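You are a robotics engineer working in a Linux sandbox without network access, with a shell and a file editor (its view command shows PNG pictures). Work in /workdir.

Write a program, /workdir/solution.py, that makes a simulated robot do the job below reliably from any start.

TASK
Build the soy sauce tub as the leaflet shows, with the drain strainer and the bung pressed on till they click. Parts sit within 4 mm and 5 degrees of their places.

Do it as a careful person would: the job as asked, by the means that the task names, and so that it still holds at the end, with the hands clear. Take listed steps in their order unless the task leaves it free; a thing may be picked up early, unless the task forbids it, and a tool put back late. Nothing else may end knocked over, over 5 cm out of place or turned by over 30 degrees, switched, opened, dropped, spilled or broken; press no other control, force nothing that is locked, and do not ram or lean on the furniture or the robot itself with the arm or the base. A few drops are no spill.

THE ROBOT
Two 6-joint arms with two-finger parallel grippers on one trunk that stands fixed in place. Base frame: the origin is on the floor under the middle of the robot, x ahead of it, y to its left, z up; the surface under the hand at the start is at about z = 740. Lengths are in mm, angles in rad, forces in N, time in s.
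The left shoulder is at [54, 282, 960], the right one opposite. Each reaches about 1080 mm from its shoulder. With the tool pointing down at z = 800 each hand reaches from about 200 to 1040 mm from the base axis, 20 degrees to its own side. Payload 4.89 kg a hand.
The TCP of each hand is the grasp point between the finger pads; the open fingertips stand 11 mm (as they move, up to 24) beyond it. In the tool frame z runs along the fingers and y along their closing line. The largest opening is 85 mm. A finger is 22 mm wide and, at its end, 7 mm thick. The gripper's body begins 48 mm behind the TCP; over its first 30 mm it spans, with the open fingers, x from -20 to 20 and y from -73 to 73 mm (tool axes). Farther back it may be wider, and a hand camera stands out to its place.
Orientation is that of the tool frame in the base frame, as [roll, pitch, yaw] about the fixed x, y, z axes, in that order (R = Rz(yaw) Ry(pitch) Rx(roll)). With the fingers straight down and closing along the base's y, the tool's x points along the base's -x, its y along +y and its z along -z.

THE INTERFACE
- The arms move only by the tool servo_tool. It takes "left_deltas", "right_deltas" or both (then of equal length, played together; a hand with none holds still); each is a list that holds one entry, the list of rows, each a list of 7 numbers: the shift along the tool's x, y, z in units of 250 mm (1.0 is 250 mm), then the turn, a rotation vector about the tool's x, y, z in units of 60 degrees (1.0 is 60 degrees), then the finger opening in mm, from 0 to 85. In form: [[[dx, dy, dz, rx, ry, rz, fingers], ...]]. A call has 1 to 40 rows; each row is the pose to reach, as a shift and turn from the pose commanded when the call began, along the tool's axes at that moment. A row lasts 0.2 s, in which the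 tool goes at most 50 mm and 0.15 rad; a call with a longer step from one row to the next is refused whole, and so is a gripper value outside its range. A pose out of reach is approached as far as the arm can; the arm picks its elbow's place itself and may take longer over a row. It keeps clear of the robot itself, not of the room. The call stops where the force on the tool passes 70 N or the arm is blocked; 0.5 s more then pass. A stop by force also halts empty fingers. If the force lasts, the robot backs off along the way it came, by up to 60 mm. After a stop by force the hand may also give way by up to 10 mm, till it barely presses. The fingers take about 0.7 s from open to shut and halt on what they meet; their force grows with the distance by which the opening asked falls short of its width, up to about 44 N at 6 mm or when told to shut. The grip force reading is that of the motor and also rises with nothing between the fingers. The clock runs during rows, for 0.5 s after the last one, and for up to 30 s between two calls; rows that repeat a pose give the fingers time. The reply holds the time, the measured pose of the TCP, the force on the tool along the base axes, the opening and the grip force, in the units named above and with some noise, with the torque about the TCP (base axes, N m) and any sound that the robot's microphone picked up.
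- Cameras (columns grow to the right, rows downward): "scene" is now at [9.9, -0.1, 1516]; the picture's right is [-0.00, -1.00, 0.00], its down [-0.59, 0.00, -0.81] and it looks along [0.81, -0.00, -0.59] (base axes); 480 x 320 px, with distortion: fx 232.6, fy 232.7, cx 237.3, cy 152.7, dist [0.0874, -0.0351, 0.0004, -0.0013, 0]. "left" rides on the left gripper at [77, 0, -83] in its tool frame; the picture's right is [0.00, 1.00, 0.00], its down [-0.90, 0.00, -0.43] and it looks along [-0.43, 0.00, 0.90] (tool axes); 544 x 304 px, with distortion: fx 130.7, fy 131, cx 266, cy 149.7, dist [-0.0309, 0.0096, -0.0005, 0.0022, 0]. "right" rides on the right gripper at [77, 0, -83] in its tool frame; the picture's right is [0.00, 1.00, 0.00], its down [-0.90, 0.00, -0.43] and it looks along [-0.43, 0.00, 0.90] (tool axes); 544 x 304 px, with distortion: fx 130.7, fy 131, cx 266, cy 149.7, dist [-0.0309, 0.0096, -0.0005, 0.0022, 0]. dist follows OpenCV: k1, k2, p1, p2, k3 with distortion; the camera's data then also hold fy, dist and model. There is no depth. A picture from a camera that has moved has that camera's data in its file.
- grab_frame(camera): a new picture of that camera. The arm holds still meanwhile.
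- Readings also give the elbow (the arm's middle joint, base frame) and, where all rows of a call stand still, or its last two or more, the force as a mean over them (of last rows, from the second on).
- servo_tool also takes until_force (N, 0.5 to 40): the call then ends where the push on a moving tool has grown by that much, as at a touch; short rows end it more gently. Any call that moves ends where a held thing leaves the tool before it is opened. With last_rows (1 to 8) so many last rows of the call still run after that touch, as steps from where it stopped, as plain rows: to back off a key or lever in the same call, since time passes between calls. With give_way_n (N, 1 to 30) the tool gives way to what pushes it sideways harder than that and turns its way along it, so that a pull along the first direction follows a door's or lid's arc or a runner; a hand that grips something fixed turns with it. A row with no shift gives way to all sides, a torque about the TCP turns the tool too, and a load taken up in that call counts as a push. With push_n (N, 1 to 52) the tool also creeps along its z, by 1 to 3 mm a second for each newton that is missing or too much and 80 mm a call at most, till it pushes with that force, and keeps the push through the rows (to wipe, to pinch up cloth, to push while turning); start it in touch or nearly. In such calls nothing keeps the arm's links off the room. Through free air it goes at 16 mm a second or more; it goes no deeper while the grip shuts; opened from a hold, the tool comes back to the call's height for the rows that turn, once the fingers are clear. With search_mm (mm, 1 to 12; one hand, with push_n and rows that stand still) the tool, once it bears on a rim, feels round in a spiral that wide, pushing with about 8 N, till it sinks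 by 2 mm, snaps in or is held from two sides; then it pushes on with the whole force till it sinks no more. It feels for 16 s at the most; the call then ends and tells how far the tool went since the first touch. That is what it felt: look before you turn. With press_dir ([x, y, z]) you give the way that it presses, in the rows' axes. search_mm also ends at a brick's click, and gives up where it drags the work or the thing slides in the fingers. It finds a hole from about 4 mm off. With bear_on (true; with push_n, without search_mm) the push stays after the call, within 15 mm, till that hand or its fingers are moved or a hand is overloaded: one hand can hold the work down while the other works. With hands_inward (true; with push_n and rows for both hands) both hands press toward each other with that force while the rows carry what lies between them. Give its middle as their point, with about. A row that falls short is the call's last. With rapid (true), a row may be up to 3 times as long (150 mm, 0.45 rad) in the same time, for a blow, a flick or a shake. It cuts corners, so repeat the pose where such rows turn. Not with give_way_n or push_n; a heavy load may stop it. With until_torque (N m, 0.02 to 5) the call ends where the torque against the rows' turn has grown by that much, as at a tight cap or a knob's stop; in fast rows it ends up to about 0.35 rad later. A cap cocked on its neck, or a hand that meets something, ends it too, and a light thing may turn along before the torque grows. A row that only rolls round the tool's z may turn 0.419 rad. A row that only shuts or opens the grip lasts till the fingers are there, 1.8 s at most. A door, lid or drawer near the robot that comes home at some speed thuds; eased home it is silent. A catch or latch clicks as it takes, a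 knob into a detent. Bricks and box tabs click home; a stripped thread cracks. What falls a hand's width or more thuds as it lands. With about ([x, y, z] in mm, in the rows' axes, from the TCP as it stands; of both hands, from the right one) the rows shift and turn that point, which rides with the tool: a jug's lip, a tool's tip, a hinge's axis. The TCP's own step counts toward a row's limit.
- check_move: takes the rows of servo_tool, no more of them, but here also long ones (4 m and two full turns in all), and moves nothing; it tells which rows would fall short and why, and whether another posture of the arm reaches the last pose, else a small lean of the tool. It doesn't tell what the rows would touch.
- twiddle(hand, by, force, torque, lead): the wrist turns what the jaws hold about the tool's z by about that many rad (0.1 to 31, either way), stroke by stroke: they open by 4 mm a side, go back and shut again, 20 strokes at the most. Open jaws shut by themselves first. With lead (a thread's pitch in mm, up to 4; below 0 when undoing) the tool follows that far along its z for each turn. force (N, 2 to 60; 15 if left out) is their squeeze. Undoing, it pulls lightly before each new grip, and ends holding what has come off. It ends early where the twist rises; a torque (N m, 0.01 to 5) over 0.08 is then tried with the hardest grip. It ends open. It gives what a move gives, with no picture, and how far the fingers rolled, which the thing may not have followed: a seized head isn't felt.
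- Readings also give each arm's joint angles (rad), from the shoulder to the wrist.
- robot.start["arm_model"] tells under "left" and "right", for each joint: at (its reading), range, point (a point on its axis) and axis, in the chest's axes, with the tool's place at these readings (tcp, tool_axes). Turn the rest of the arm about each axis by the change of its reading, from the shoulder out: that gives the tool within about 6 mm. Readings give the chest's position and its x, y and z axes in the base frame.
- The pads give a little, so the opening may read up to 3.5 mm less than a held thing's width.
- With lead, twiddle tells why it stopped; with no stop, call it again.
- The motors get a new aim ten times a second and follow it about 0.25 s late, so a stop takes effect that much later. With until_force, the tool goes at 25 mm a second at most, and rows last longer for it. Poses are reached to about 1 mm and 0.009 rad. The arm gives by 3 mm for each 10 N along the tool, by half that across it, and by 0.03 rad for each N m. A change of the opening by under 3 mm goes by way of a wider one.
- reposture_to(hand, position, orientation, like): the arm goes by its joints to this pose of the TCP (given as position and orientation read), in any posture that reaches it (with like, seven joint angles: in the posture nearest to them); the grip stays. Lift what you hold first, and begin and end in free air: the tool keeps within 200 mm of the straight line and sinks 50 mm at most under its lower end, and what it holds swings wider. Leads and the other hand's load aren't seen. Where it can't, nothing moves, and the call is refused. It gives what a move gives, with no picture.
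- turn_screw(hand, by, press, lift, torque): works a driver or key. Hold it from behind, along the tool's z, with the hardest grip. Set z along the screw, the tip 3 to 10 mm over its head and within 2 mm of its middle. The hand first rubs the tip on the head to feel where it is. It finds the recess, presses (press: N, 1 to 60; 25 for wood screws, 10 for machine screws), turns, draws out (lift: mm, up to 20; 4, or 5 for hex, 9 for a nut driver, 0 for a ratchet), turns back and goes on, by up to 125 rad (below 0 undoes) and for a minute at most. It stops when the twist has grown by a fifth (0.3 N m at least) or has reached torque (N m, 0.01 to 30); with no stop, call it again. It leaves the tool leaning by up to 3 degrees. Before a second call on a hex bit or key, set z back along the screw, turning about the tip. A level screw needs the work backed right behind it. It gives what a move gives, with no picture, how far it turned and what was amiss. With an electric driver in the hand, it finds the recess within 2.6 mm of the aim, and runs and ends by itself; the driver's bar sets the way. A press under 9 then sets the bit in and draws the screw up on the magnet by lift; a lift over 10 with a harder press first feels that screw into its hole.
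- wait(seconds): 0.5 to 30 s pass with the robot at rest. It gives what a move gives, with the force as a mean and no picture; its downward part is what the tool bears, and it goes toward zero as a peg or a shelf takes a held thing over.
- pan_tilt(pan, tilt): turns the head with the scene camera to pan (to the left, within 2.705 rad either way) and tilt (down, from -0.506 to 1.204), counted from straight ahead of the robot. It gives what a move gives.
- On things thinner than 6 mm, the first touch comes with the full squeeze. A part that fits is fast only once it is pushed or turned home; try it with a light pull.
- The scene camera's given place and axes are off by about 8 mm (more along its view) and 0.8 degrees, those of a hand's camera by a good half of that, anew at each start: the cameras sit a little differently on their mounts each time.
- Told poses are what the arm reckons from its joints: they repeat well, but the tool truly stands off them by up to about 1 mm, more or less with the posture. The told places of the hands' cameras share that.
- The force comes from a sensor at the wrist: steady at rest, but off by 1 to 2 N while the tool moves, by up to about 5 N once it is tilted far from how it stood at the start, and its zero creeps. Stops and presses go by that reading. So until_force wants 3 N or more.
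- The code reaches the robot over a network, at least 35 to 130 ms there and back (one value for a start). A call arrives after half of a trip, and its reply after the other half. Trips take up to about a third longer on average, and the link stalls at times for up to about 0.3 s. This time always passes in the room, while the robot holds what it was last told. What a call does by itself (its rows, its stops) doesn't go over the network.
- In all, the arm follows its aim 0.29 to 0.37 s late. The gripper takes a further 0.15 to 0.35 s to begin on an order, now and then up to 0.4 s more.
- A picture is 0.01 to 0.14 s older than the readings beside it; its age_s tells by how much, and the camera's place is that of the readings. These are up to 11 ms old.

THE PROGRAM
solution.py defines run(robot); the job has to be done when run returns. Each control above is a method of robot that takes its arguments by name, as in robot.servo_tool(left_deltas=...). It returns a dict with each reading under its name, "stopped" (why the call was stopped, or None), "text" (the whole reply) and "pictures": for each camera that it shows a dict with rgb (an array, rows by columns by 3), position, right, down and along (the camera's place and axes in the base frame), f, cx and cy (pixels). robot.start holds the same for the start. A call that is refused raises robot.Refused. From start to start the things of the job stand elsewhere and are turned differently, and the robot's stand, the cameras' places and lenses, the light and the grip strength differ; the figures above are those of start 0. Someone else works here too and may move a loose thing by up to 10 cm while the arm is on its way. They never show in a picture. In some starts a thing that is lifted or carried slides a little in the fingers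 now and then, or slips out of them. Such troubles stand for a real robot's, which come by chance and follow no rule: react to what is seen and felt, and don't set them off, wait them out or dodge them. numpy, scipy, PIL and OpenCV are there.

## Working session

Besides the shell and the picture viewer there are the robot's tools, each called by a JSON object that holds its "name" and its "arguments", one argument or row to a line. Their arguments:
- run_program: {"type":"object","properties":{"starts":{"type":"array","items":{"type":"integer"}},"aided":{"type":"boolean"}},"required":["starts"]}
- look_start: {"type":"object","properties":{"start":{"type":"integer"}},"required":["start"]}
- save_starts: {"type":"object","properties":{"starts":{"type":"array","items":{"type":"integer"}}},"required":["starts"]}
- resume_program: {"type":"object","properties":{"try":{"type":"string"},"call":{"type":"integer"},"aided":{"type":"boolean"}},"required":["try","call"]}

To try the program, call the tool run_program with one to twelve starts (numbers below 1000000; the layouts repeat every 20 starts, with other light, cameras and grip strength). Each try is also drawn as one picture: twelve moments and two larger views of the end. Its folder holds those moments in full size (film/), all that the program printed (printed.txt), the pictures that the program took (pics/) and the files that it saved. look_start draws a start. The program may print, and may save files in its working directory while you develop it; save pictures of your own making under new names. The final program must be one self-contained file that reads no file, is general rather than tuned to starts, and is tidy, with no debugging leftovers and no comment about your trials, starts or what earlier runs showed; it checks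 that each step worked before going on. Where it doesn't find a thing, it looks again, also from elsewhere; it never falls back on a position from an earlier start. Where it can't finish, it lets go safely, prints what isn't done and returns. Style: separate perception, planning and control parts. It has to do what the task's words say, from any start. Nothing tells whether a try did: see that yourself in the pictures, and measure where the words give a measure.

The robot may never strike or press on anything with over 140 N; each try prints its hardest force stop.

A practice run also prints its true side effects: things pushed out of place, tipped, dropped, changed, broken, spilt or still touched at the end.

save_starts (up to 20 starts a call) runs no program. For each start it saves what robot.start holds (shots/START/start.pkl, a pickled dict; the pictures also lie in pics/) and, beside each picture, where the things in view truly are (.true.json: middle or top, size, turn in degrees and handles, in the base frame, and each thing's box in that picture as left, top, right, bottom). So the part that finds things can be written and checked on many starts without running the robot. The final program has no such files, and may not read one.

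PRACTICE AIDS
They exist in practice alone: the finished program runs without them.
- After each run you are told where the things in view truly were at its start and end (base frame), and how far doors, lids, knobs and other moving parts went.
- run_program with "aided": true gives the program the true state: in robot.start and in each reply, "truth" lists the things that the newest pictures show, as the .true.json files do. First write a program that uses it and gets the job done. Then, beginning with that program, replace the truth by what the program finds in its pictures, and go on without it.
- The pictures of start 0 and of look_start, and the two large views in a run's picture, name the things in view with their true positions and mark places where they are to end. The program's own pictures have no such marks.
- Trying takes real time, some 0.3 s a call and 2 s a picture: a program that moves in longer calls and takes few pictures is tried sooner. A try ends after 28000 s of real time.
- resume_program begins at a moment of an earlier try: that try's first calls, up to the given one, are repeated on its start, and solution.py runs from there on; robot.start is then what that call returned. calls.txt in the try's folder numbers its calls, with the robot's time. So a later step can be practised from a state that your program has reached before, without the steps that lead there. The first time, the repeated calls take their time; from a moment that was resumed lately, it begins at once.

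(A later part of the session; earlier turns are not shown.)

{"name": "run_program", "arguments": {
  "starts": [88,89,90,91,92,94,95,96,97,98]
}}

```text
start 88: the program ran to its end; ended at 686 s after 360 calls; force stops 0; side effects: none; picture: runs/040_start88/film.png
truly, at the start (base frame, mm): tub bottom middle [825.0, -35.0, 780.0], turned -94.0 degrees; stave middle [817.0, 350.0, 812.0], turned -88.0 degrees; stave middle [818.0, 302.0, 812.0], turned -88.0 degrees; stave middle [820.0, 254.0, 812.0], turned -88.0 degrees; stave middle [821.0, 206.0, 812.0], turned -88.0 degrees; stave middle [822.0, 158.0, 812.0], turned -88.0 degrees; stave middle [824.0, 110.0, 812.0], turned -88.0 degrees; stave middle [912.0, 353.0, 812.0], turned -88.0 degrees; stave middle [913.0, 305.0, 812.0], turned -88.0 degrees; stave middle [915.0, 257.0, 812.0], turned -88.0 degrees; stave middle [916.0, 209.0, 812.0], turned -88.0 degrees; stave middle [917.0, 161.0, 812.0], turned -88.0 degrees; stave middle [919.0, 113.0, 812.0], turned -88.0 degrees; broad hoop middle [871.0, -263.0, 763.0], turned -90.0 degrees; narrow hoop middle [701.0, -263.0, 758.0], turned -90.0 degrees; drip dish middle [741.0, 128.0, 757.0], turned -88.0 degrees
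truly, at the end (base frame, mm): tub bottom middle [825.0, -34.0, 780.0], turned -94.0 degrees; stave middle [824.0, -92.0, 860.0], turned 146.0 degrees; stave middle [802.0, -66.0, 860.0], turned 116.0 degrees; stave middle [795.0, -33.0, 860.0], turned 85.0 degrees; stave middle [806.0, -1.0, 860.0], turned 56.0 degrees; stave middle [832.0, 22.0, 860.0], turned 26.0 degrees; broad hoop middle [861.0, -37.0, 825.0], turned -34.0 degrees; narrow hoop middle [860.0, -36.0, 902.0], turned -78.0 degrees; drip dish middle [736.0, -28.0, 763.0], turned -92.0 degrees; wooden tap middle [768.0, -31.0, 783.0], turned -93.0 degrees; tap key middle [757.0, -31.0, 793.0], turned -94.0 degrees; tub lid middle [862.0, -35.0, 932.0], turned -94.0 degrees; bung middle [862.0, -35.0, 933.0], turned -49.0 degrees; hoop board middle [788.0, -325.0, 754.0], turned -90.0 degrees
The tub is built.

start 89: the program ran to its end; ended at 644 s after 334 calls; force stops 0; side effects: none; picture: runs/040_start89/film.png
truly, at the start (base frame, mm): tub bottom middle [836.0, -68.0, 780.0], turned -89.0 degrees; stave middle [820.0, 355.0, 812.0], turned -90.0 degrees; stave middle [820.0, 307.0, 812.0], turned -90.0 degrees; stave middle [820.0, 259.0, 812.0], turned -90.0 degrees; stave middle [820.0, 211.0, 812.0], turned -90.0 degrees; stave middle [820.0, 163.0, 812.0], turned -90.0 degrees; stave middle [820.0, 115.0, 812.0], turned -90.0 degrees; stave middle [915.0, 355.0, 812.0], turned -90.0 degrees; stave middle [915.0, 307.0, 812.0], turned -90.0 degrees; stave middle [915.0, 259.0, 812.0], turned -90.0 degrees; stave middle [915.0, 211.0, 812.0], turned -90.0 degrees; stave middle [915.0, 163.0, 812.0], turned -90.0 degrees; stave middle [915.0, 115.0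, 812.0], turned -90.0 degrees; broad hoop middle [871.0, -263.0, 763.0], turned -90.0 degrees; narrow hoop middle [701.0, -263.0, 758.0], turned -90.0 degrees; drip dish middle [738.0, 135.0, 757.0], turned -90.0 degrees
truly, at the end (base frame, mm): tub bottom middle [836.0, -68.0, 780.0], turned -89.0 degrees; stave middle [840.0, -125.0, 860.0], turned 151.0 degrees; stave middle [815.0, -101.0, 860.0], turned 121.0 degrees; stave middle [807.0, -69.0, 860.0], turned 91.0 degrees; stave middle [814.0, -36.0, 860.0], turned 61.0 degrees; stave middle [838.0, -11.0, 860.0], turned 31.0 degrees; stave middle [871.0, -2.0, 860.0], turned 1.0 degrees; broad hoop middle [872.0, -69.0, 825.0], turned -59.0 degrees; narrow hoop middle [872.0, -67.0, 902.0], turned -75.0 degrees; drip dish middle [749.0, -70.0, 763.0], turned -89.0 degrees; wooden tap middle [778.0, -69.0, 783.0], turned -88.0 degrees; tap key middle [767.0, -70.0, 793.0], turned -89.0 degrees; tub lid middle [873.0, -67.0, 932.0], turned -89.0 degrees; bung middle [873.0, -67.0, 933.0], turned -77.0 degrees; hoop board middle [788.0, -325.0, 754.0], turned -90.0 degrees
The tub is built.

start 90: the program ran to its end; ended at 938 s after 440 calls; force stops 0; side effects: none; picture: runs/040_start90/film.png
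truly, at the start (base frame, mm): tub bottom middle [835.0, -62.0, 780.0], turned -94.0 degrees; stave middle [820.0, 355.0, 812.0], turned -90.0 degrees; stave middle [820.0, 307.0, 812.0], turned -90.0 degrees; stave middle [820.0, 259.0, 812.0], turned -90.0 degrees; stave middle [820.0, 211.0, 812.0], turned -90.0 degrees; stave middle [820.0, 163.0, 812.0], turned -90.0 degrees; stave middle [820.0, 115.0, 812.0], turned -90.0 degrees; stave middle [915.0, 355.0, 812.0], turned -90.0 degrees; stave middle [915.0, 307.0, 812.0], turned -90.0 degrees; stave middle [915.0, 259.0, 812.0], turned -90.0 degrees; stave middle [915.0, 211.0, 812.0], turned -90.0 degrees; stave middle [915.0, 163.0, 812.0], turned -90.0 degrees; stave middle [915.0, 115.0, 812.0], turned -90.0 degrees; broad hoop middle [871.0, -263.0, 763.0], turned -90.0 degrees; narrow hoop middle [701.0, -263.0, 758.0], turned -90.0 degrees; drip dish middle [738.0, 135.0, 757.0], turned -90.0 degrees
truly, at the end (base frame, mm): tub bottom middle [836.0, -63.0, 780.0], turned -94.0 degrees; stave middle [835.0, -120.0, 860.0], turned 146.0 degrees; stave middle [806.0, -61.0, 860.0], turned 86.0 degrees; stave middle [813.0, -94.0, 860.0], turned 116.0 degrees; stave middle [817.0, -29.0, 860.0], turned 56.0 degrees; stave middle [843.0, -6.0, 860.0], turned 27.0 degrees; broad hoop middle [873.0, -65.0, 825.0], turned -66.0 degrees; narrow hoop middle [870.0, -66.0, 902.0], turned -63.0 degrees; drip dish middle [748.0, -57.0, 763.0], turned -88.0 degrees; wooden tap middle [778.0, -59.0, 783.0], turned -93.0 degrees; tap key middle [766.0, -59.0, 793.0], turned -94.0 degrees; tub lid middle [872.0, -65.0, 932.0], turned -94.0 degrees; bung middle [872.0, -65.0, 933.0], turned -97.0 degrees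; hoop board middle [788.0, -325.0, 754.0], turned -90.0 degrees
The stave slipped out of the hand; looking again.
The stave slipped out of the hand; looking again.
The stave lay too tight for a grip and is drawn aside; looking again.
The tub is built.

start 91: the program ran to its end; ended at 659 s after 339 calls; force stops 0; side effects: none; picture: runs/040_start91/film.png
truly, at the start (base frame, mm): tub bottom middle [807.0, -30.0, 780.0], turned -92.0 degrees; stave middle [820.0, 355.0, 812.0], turned -90.0 degrees; stave middle [820.0, 307.0, 812.0], turned -90.0 degrees; stave middle [820.0, 259.0, 812.0], turned -90.0 degrees; stave middle [820.0, 211.0, 812.0], turned -90.0 degrees; stave middle [820.0, 163.0, 812.0], turned -90.0 degrees; stave middle [820.0, 115.0, 812.0], turned -90.0 degrees; stave middle [915.0, 355.0, 812.0], turned -90.0 degrees; stave middle [915.0, 307.0, 812.0], turned -90.0 degrees; stave middle [915.0, 259.0, 812.0], turned -90.0 degrees; stave middle [915.0, 211.0, 812.0], turned -90.0 degrees; stave middle [915.0, 163.0, 812.0], turned -90.0 degrees; stave middle [915.0, 115.0, 812.0], turned -90.0 degrees; broad hoop middle [871.0, -263.0, 763.0], turned -90.0 degrees; narrow hoop middle [701.0, -263.0, 758.0], turned -90.0 degrees; drip dish middle [738.0, 135.0, 757.0], turned -90.0 degrees
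truly, at the end (base frame, mm): tub bottom middle [807.0, -30.0, 780.0], turned -92.0 degrees; stave middle [840.0, -97.0, 860.0], turned 178.0 degrees; stave middle [807.0, -86.0, 860.0], turned 148.0 degrees; stave middle [784.0, -62.0, 860.0], turned 118.0 degrees; stave middle [777.0, -28.0, 860.0], turned 88.0 degrees; stave middle [787.0, 4.0, 860.0], turned 58.0 degrees; stave middle [812.0, 27.0, 860.0], turned 29.0 degrees; stave middle [845.0, 35.0, 860.0], turned -1.0 degrees; broad hoop middle [844.0, -32.0, 825.0], turned -61.0 degrees; narrow hoop middle [842.0, -31.0, 902.0], turned -77.0 degrees; drip dish middle [720.0, -27.0, 763.0], turned -90.0 degrees; wooden tap middle [749.0, -28.0, 783.0], turned -92.0 degrees; tap key middle [738.0, -27.0, 793.0], turned -92.0 degrees; tub lid middle [844.0, -30.0, 932.0], turned -92.0 degrees; bung middle [844.0, -30.0, 933.0], turned -74.0 degrees; hoop board middle [788.0, -325.0, 754.0], turned -90.0 degrees
The tub is built.

start 92: the program ran to its end; ended at 1079 s after 511 calls; force stops 0; side effects: none; picture: runs/040_start92/film.png
truly, at the start (base frame, mm): tub bottom middle [790.0, -73.0, 780.0], turned -90.0 degrees; stave middle [820.0, 355.0, 812.0], turned -90.0 degrees; stave middle [820.0, 307.0, 812.0], turned -90.0 degrees; stave middle [820.0, 259.0, 812.0], turned -90.0 degrees; stave middle [820.0, 211.0, 812.0], turned -90.0 degrees; stave middle [820.0, 163.0, 812.0], turned -90.0 degrees; stave middle [820.0, 115.0, 812.0], turned -90.0 degrees; stave middle [915.0, 355.0, 812.0], turned -90.0 degrees; stave middle [915.0, 307.0, 812.0], turned -90.0 degrees; stave middle [915.0, 259.0, 812.0], turned -90.0 degrees; stave middle [915.0, 211.0, 812.0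], turned -90.0 degrees; stave middle [915.0, 163.0, 812.0], turned -90.0 degrees; stave middle [915.0, 115.0, 812.0], turned -90.0 degrees; broad hoop middle [871.0, -263.0, 763.0], turned -90.0 degrees; narrow hoop middle [701.0, -263.0, 758.0], turned -90.0 degrees; drip dish middle [738.0, 135.0, 757.0], turned -90.0 degrees
truly, at the end (base frame, mm): tub bottom middle [787.0, -71.0, 780.0], turned -91.0 degrees; stave middle [789.0, -128.0, 860.0], turned 148.0 degrees; stave middle [765.0, -104.0, 860.0], turned 119.0 degrees; stave middle [757.0, -71.0, 860.0], turned 89.0 degrees; stave middle [767.0, -38.0, 860.0], turned 59.0 degrees; stave middle [824.0, -6.0, 860.0], turned -1.0 degrees; stave middle [857.0, -16.0, 860.0], turned -30.0 degrees; stave middle [791.0, -15.0, 860.0], turned 29.0 degrees; broad hoop middle [824.0, -73.0, 825.0], turned -78.0 degrees; narrow hoop middle [822.0, -71.0, 902.0], turned -75.0 degrees; drip dish middle [700.0, -70.0, 763.0], turned -106.0 degrees; wooden tap middle [727.0, -71.0, 783.0], turned -89.0 degrees; tap key middle [716.0, -72.0, 793.0], turned -92.0 degrees; tub lid middle [823.0, -72.0, 932.0], turned -91.0 degrees; bung middle [823.0, -72.0, 933.0], turned -88.0 degrees; hoop board middle [788.0, -325.0, 754.0], turned -90.0 degrees
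The drip dish didn't go in and is put back; looking again.
The stave slipped out of the hand; looking again.
The stave is laid down for a better grip; looking again.
The stave slipped out of the hand; looking again.
The tub is built.

start 94: the program ran to its end; ended at 498 s after 223 calls; force stops 0; side effects: none; picture: runs/040_start94/film.png
truly, at the start (base frame, mm): tub bottom middle [837.0, -65.0, 780.0], turned -93.0 degrees; stave middle [820.0, 355.0, 812.0], turned -90.0 degrees; stave middle [820.0, 307.0, 812.0], turned -90.0 degrees; stave middle [820.0, 259.0, 812.0], turned -90.0 degrees; stave middle [820.0, 211.0, 812.0], turned -90.0 degrees; stave middle [820.0, 163.0, 812.0], turned -90.0 degrees; stave middle [820.0, 115.0, 812.0], turned -90.0 degrees; stave middle [915.0, 355.0, 812.0], turned -90.0 degrees; stave middle [915.0, 307.0, 812.0], turned -90.0 degrees; stave middle [915.0, 259.0, 812.0], turned -90.0 degrees; stave middle [915.0, 211.0, 812.0], turned -90.0 degrees; stave middle [915.0, 163.0, 812.0], turned -90.0 degrees; stave middle [915.0, 115.0, 812.0], turned -90.0 degrees; broad hoop middle [871.0, -263.0, 763.0], turned -90.0 degrees; narrow hoop middle [701.0, -263.0, 758.0], turned -90.0 degrees; drip dish middle [738.0, 135.0, 757.0], turned -90.0 degrees
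truly, at the end (base frame, mm): tub bottom middle [837.0, -65.0, 780.0], turned -93.0 degrees; stave middle [820.0, 355.0, 812.0], turned -90.0 degrees; stave middle [820.0, 307.0, 812.0], turned -90.0 degrees; stave middle [820.0, 259.0, 812.0], turned -90.0 degrees; stave middle [820.0, 211.0, 812.0], turned -90.0 degrees; stave middle [820.0, 163.0, 812.0], turned -90.0 degrees; stave middle [820.0, 115.0, 812.0], turned -90.0 degrees; stave middle [915.0, 355.0, 812.0], turned -90.0 degrees; stave middle [915.0, 307.0, 812.0], turned -90.0 degrees; stave middle [915.0, 259.0, 812.0], turned -90.0 degrees; stave middle [915.0, 211.0, 812.0], turned -90.0 degrees; stave middle [915.0, 163.0, 812.0], turned -90.0 degrees; stave middle [915.0, 115.0, 812.0], turned -90.0 degrees; broad hoop middle [871.0, -263.0, 763.0], turned -90.0 degrees; narrow hoop middle [701.0, -263.0, 758.0], turned -90.0 degrees; drip dish middle [748.0, -60.0, 763.0], turned -93.0 degrees
The spigot key doesn't sit on its place; looking again.
Stopped: no hand can bring the spigot key to its place. Not done: spigot key, stave 1, stave 2, stave 3, stave 4, stave 5, stave 6, stave 7, stave 8, stave 9, stave 10, stave 11, stave 12, broad hoop, narrow hoop, lid, bung.

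start 95: the program ran to its end; ended at 983 s after 455 calls; force stops 0; side effects: none; picture: runs/040_start95/film.png
truly, at the start (base frame, mm): tub bottom middle [836.0, -71.0, 780.0], turned -92.0 degrees; stave middle [820.0, 355.0, 812.0], turned -90.0 degrees; stave middle [820.0, 307.0, 812.0], turned -90.0 degrees; stave middle [820.0, 259.0, 812.0], turned -90.0 degrees; stave middle [820.0, 211.0, 812.0], turned -90.0 degrees; stave middle [820.0, 163.0, 812.0], turned -90.0 degrees; stave middle [820.0, 115.0, 812.0], turned -90.0 degrees; stave middle [915.0, 355.0, 812.0], turned -90.0 degrees; stave middle [915.0, 307.0, 812.0], turned -90.0 degrees; stave middle [915.0, 259.0, 812.0], turned -90.0 degrees; stave middle [915.0, 211.0, 812.0], turned -90.0 degrees; stave middle [915.0, 163.0, 812.0], turned -90.0 degrees; stave middle [915.0, 115.0, 812.0], turned -90.0 degrees; broad hoop middle [871.0, -263.0, 763.0], turned -90.0 degrees; narrow hoop middle [701.0, -263.0, 758.0], turned -90.0 degrees; drip dish middle [738.0, 135.0, 757.0], turned -90.0 degrees
truly, at the end (base frame, mm): tub bottom middle [837.0, -72.0, 780.0], turned -91.0 degrees; stave middle [839.0, -130.0, 860.0], turned 148.0 degrees; stave middle [817.0, -39.0, 860.0], turned 59.0 degrees; stave middle [815.0, -105.0, 860.0], turned 119.0 degrees; stave middle [807.0, -72.0, 860.0], turned 89.0 degrees; stave middle [841.0, -15.0, 860.0], turned 29.0 degrees; broad hoop middle [873.0, -73.0, 825.0], turned -61.0 degrees; narrow hoop middle [872.0, -73.0, 902.0], turned -75.0 degrees; drip dish middle [748.0, -70.0, 763.0], turned -91.0 degrees; wooden tap middle [780.0, -72.0, 783.0], turned -90.0 degrees; tap key middle [769.0, -71.0, 793.0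], turned -91.0 degrees; tub lid middle [872.0, -73.0, 932.0], turned -91.0 degrees; bung middle [872.0, -73.0, 933.0], turned -47.0 degrees; hoop board middle [788.0, -325.0, 754.0], turned -90.0 degrees
The stave slipped out of the hand; looking again.
The stave lay too tight for a grip and is drawn aside; looking again.
The tub is built.

start 96: the program ran to its end; ended at 647 s after 334 calls; force stops 0; side effects: none; picture: runs/040_start96/film.png
truly, at the start (base frame, mm): tub bottom middle [799.0, -43.0, 780.0], turned -80.0 degrees; stave middle [820.0, 355.0, 812.0], turned -90.0 degrees; stave middle [820.0, 307.0, 812.0], turned -90.0 degrees; stave middle [820.0, 259.0, 812.0], turned -90.0 degrees; stave middle [820.0, 211.0, 812.0], turned -90.0 degrees; stave middle [820.0, 163.0, 812.0], turned -90.0 degrees; stave middle [820.0, 115.0, 812.0], turned -90.0 degrees; stave middle [915.0, 355.0, 812.0], turned -90.0 degrees; stave middle [915.0, 307.0, 812.0], turned -90.0 degrees; stave middle [915.0, 259.0, 812.0], turned -90.0 degrees; stave middle [915.0, 211.0, 812.0], turned -90.0 degrees; stave middle [915.0, 163.0, 812.0], turned -90.0 degrees; stave middle [915.0, 115.0, 812.0], turned -90.0 degrees; broad hoop middle [871.0, -263.0, 763.0], turned -90.0 degrees; narrow hoop middle [701.0, -263.0, 758.0], turned -90.0 degrees; drip dish middle [738.0, 135.0, 757.0], turned -90.0 degrees
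truly, at the end (base frame, mm): tub bottom middle [799.0, -43.0, 780.0], turned -80.0 degrees; stave middle [812.0, -99.0, 860.0], turned 160.0 degrees; stave middle [784.0, -79.0, 860.0], turned 130.0 degrees; stave middle [792.0, 13.0, 860.0], turned 40.0 degrees; stave middle [770.0, -49.0, 860.0], turned 100.0 degrees; stave middle [772.0, -15.0, 860.0], turned 70.0 degrees; stave middle [822.0, 27.0, 860.0], turned 10.0 degrees; broad hoop middle [835.0, -36.0, 825.0], turned -65.0 degrees; narrow hoop middle [833.0, -37.0, 902.0], turned -79.0 degrees; drip dish middle [711.0, -59.0, 763.0], turned -95.0 degrees; wooden tap middle [743.0, -53.0, 783.0], turned -80.0 degrees; tap key middle [733.0, -55.0, 793.0], turned -80.0 degrees; tub lid middle [834.0, -37.0, 932.0], turned -80.0 degrees; bung middle [834.0, -37.0, 933.0], turned -84.0 degrees; hoop board middle [788.0, -325.0, 754.0], turned -90.0 degrees
The tub is built.

start 97: the program ran to its end; ended at 914 s after 470 calls; force stops 0; side effects: none; picture: runs/040_start97/film.png
truly, at the start (base frame, mm): tub bottom middle [809.0, -34.0, 780.0], turned -87.0 degrees; stave middle [820.0, 355.0, 812.0], turned -90.0 degrees; stave middle [820.0, 307.0, 812.0], turned -90.0 degrees; stave middle [820.0, 259.0, 812.0], turned -90.0 degrees; stave middle [820.0, 211.0, 812.0], turned -90.0 degrees; stave middle [820.0, 163.0, 812.0], turned -90.0 degrees; stave middle [820.0, 115.0, 812.0], turned -90.0 degrees; stave middle [915.0, 355.0, 812.0], turned -90.0 degrees; stave middle [915.0, 307.0, 812.0], turned -90.0 degrees; stave middle [915.0, 259.0, 812.0], turned -90.0 degrees; stave middle [915.0, 211.0, 812.0], turned -90.0 degrees; stave middle [915.0, 163.0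, 812.0], turned -90.0 degrees; stave middle [915.0, 115.0, 812.0], turned -90.0 degrees; broad hoop middle [871.0, -263.0, 763.0], turned -90.0 degrees; narrow hoop middle [701.0, -263.0, 758.0], turned -90.0 degrees; drip dish middle [738.0, 135.0, 757.0], turned -90.0 degrees
truly, at the end (base frame, mm): tub bottom middle [810.0, -34.0, 780.0], turned -87.0 degrees; stave middle [817.0, -91.0, 860.0], turned 153.0 degrees; stave middle [791.0, -68.0, 860.0], turned 123.0 degrees; stave middle [780.0, -36.0, 860.0], turned 93.0 degrees; stave middle [787.0, -3.0, 860.0], turned 63.0 degrees; stave middle [809.0, 23.0, 860.0], turned 34.0 degrees; stave middle [841.0, 34.0, 860.0], turned 3.0 degrees; broad hoop middle [844.0, -32.0, 825.0], turned -79.0 degrees; narrow hoop middle [845.0, -32.0, 902.0], turned -70.0 degrees; drip dish middle [721.0, -39.0, 763.0], turned -102.0 degrees; wooden tap middle [753.0, -38.0, 783.0], turned -85.0 degrees; tap key middle [742.0, -40.0, 793.0], turned -87.0 degrees; tub lid middle [846.0, -31.0, 931.0], turned -87.0 degrees; bung middle [846.0, -31.0, 933.0], turned -91.0 degrees; hoop board middle [788.0, -325.0, 754.0], turned -90.0 degrees
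The stave slipped out of the hand; looking again.
The stave slipped out of the hand; looking again.
The stave is laid down for a better grip; looking again.
The stave slipped out of the hand; looking again.
The broad hoop slipped out of the hand; looking again.
The tub is built.

start 98: the program ran to its end; ended at 638 s after 332 calls; force stops 0; side effects: none; picture: runs/040_start98/film.png
truly, at the start (base frame, mm): tub bottom middle [805.0, -52.0, 780.0], turned -96.0 degrees; stave middle [820.0, 355.0, 812.0], turned -90.0 degrees; stave middle [820.0, 307.0, 812.0], turned -90.0 degrees; stave middle [820.0, 259.0, 812.0], turned -90.0 degrees; stave middle [820.0, 211.0, 812.0], turned -90.0 degrees; stave middle [820.0, 163.0, 812.0], turned -90.0 degrees; stave middle [820.0, 115.0, 812.0], turned -90.0 degrees; stave middle [915.0, 355.0, 812.0], turned -90.0 degrees; stave middle [915.0, 307.0, 812.0], turned -90.0 degrees; stave middle [915.0, 259.0, 812.0], turned -90.0 degrees; stave middle [915.0, 211.0, 812.0], turned -90.0 degrees; stave middle [915.0, 163.0, 812.0], turned -90.0 degrees; stave middle [915.0, 115.0, 812.0], turned -90.0 degrees; broad hoop middle [871.0, -263.0, 763.0], turned -90.0 degrees; narrow hoop middle [701.0, -263.0, 758.0], turned -90.0 degrees; drip dish middle [738.0, 135.0, 757.0], turned -90.0 degrees
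truly, at the end (base frame, mm): tub bottom middle [805.0, -52.0, 780.0], turned -96.0 degrees; stave middle [802.0, -108.0, 860.0], turned 144.0 degrees; stave middle [781.0, -82.0, 860.0], turned 114.0 degrees; stave middle [775.0, -49.0, 860.0], turned 84.0 degrees; stave middle [787.0, -17.0, 860.0], turned 54.0 degrees; stave middle [847.0, 10.0, 860.0], turned -6.0 degrees; stave middle [814.0, 5.0, 860.0], turned 25.0 degrees; broad hoop middle [839.0, -55.0, 825.0], turned -66.0 degrees; narrow hoop middle [840.0, -55.0, 902.0], turned -80.0 degrees; drip dish middle [716.0, -42.0, 763.0], turned -96.0 degrees; wooden tap middle [749.0, -46.0, 783.0], turned -96.0 degrees; tap key middle [738.0, -45.0, 793.0], turned -96.0 degrees; tub lid middle [841.0, -54.0, 932.0], turned -96.0 degrees; bung middle [841.0, -54.0, 933.0], turned -94.0 degrees; hoop board middle [788.0, -325.0, 754.0], turned -90.0 degrees
The tub is built.
```

```bash
cd /workdir; ls runs/040_start94 runs/040_start94/pics | head -120; cat runs/040_start94/printed.txt; tail -40 runs/040_start94/calls.txt | cut -c1-220; cmp solution.py final_040.py.txt && echo same
```

```text
runs/040_start94:
calls.txt
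film
film.png
pics
printed.txt
solution.py

runs/040_start94/pics:
000_left.json
000_left.png
000_right.json
000_right.png
000_scene.json
000_scene.png
003_right.json
003_right.png
006_right.json
006_right.png
008_right.json
008_right.png
011_right.json
011_right.png
013_right.json
013_right.png
016_right.json
016_right.png
018_right.json
018_right.png
022_left.json
022_left.png
024_left.json
024_left.png
027_left.json
027_left.png
029_left.json
029_left.png
031_left.json
031_left.png
034_left.json
034_left.png
036_left.json
036_left.png
039_left.json
039_left.png
043_right.json
043_right.png
050_right.json
050_right.png
056_right.json
056_right.png
060_left.json
060_left.png
067_left.json
067_left.png
074_left.json
074_left.png
078_right.json
078_right.png
084_right.json
084_right.png
093_right.json
093_right.png
096_right.json
096_right.png
102_right.json
102_right.png
107_right.json
107_right.png
111_right.json
111_right.png
113_right.json
113_right.png
115_right.json
115_right.png
118_right.json
118_right.png
120_right.json
120_right.png
122_right.json
122_right.png
125_right.json
125_right.png
128_right.json
128_right.png
131_right.json
131_right.png
133_right.json
133_right.png
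136_right.json
136_right.png
140_left.json
140_left.png
142_left.json
142_left.png
144_left.json
144_left.png
146_left.json
146_left.png
148_left.json
148_left.png
151_left.json
151_left.png
153_left.json
153_left.png
155_left.json
155_left.png
159_right.json
159_right.png
161_right.json
161_right.png
165_right.json
165_right.png
167_right.json
167_right.png
170_right.json
170_right.png
173_right.json
173_right.png
175_right.json
The spigot key doesn't sit on its place; looking again.
Stopped: no hand can bring the spigot key to its place. Not done: spigot key, stave 1, stave 2, stave 3, stave 4, stave 5, stave 6, stave 7, stave 8, stave 9, stave 10, stave 11, stave 12, broad hoop, narrow hoop, lid, bung.
184 405.7 s servo_tool
185 405.7 s grab_frame
186 409.5 s servo_tool
187 409.6 s grab_frame
188 414.4 s servo_tool
189 416.6 s servo_tool
190 416.6 s grab_frame
191 424.8 s servo_tool
192 424.9 s grab_frame
193 428.7 s servo_tool
194 428.8 s grab_frame
195 433.6 s servo_tool
196 435.7 s servo_tool
197 435.8 s grab_frame
198 442.0 s servo_tool
199 444.6 s servo_tool
200 444.7 s grab_frame
201 446.7 s servo_tool
202 446.7 s grab_frame
203 448.8 s servo_tool
204 448.8 s grab_frame
205 451.6 s servo_tool
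206 451.6 s grab_frame
207 453.6 s servo_tool
208 453.7 s grab_frame
209 456.7 s servo_tool
210 456.8 s grab_frame
211 459.8 s servo_tool
212 459.9 s grab_frame
213 462.9 s servo_tool
214 462.9 s grab_frame
215 473.3 s servo_tool
216 476.7 s servo_tool
217 476.8 s grab_frame
218 480.6 s servo_tool
219 480.6 s grab_frame
220 485.5 s servo_tool
221 487.8 s servo_tool
222 487.9 s grab_frame
223 498.4 s servo_tool
same
```

```bash
cd /workdir; cat x/end.py; wc -l src/*
```

```text
import glob, numpy as np
from PIL import Image, ImageDraw
W=Image.new('RGB',(1500,1360))
for k,s in enumerate(range(78,88)):
    im=Image.open(sorted(glob.glob(f'runs/039_start{s}/film/*.png'))[-1]).convert('RGB'); w,h=im.size
    im=im.crop((w*.22,h*.17,w*.80,h*.76)).resize((500,340),Image.LANCZOS); ImageDraw.Draw(im).text((4,4),str(s),fill=(255,0,0)); W.paste(im,(k%3*500,k//3*340))
W.save('v/a.png')
# tub(x,y,yaw), broad, narrow, lid(x,y,yaw), bung, dish, tap(x,y,yaw), key(x,y,yaw)
D={78:((805,-52,-96),(840,-55),(841,-55),(841,-55,84),(841,-55),(716,-42),(748,-45,-98),(737,-44,-96)),
79:((821,-58,-91),(858,-60),(857,-57),(858,-58,-92),(858,-58),(732,-56),(763,-56,-91),(752,-57,-91)),
80:((836,-36,-81),(873,-30),(871,-30),(872,-31,-82),(871,-31),(747,-50),(780,-45,-81),(769,-47,-81)),
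81:((809,-22,-92),(843,-23),(845,-23),(846,-21,-92),(846,-21),(720,-20),(752,-21,-91),(740,-21,-92)),
82:((824,-30,-95),(861,-33),(859,-32),(861,-31,-96),(861,-31),(735,-21),(767,-24,-96),(756,-22,-95)),
83:((805,-56,-99),(842,-62),(841,-61),(843,-61,-99),(843,-61),(717,-41),(748,-46,-100),(737,-45,-99)),
84:((832,-33,-92),(867,-33),(867,-33),(867,-35,88),(867,-35),(743,-30),(775,-30,-93),(764,-30,-92)),
85:((813,-32,-90),(849,-30),(849,-33),(850,-31,-90),(850,-31),(724,-31),(757,-32,-90),(745,-31,-90)),
86:((828,-50,-82),(864,-47),(863,-45),(864,-45,-83),(864,-45),(739,-62),(770,-58,-82),(759,-60,-82)),
87:((838,-63,-96),(875,-68),(874,-67),(875,-65,-96),(875,-65),(750,-54),(781,-58,-95),(769,-57,-97))}
for s,(t,*P) in D.items():
    a=np.radians(t[2]+90); u=np.array([np.cos(a),np.sin(a)]); c=np.array(t[:2])+36*u
    print(s,[round(float(np.linalg.norm(p[:2]-(c+o*u))),1) for p,o in zip(map(np.array,P),(0,0,0,0,-124.7,-92.5,-103))],[(p[2]-t[2]+90)%180-90 for p in P if len(p)>2])
   226 src/a_head.py
   260 src/b_kit.py
   705 src/c_see.py
   452 src/d_plan.py
    81 src/e_arm.py
   464 src/f_job.py
    97 src/y_dbg.py
     4 src/z_run.py
  2289 total
```

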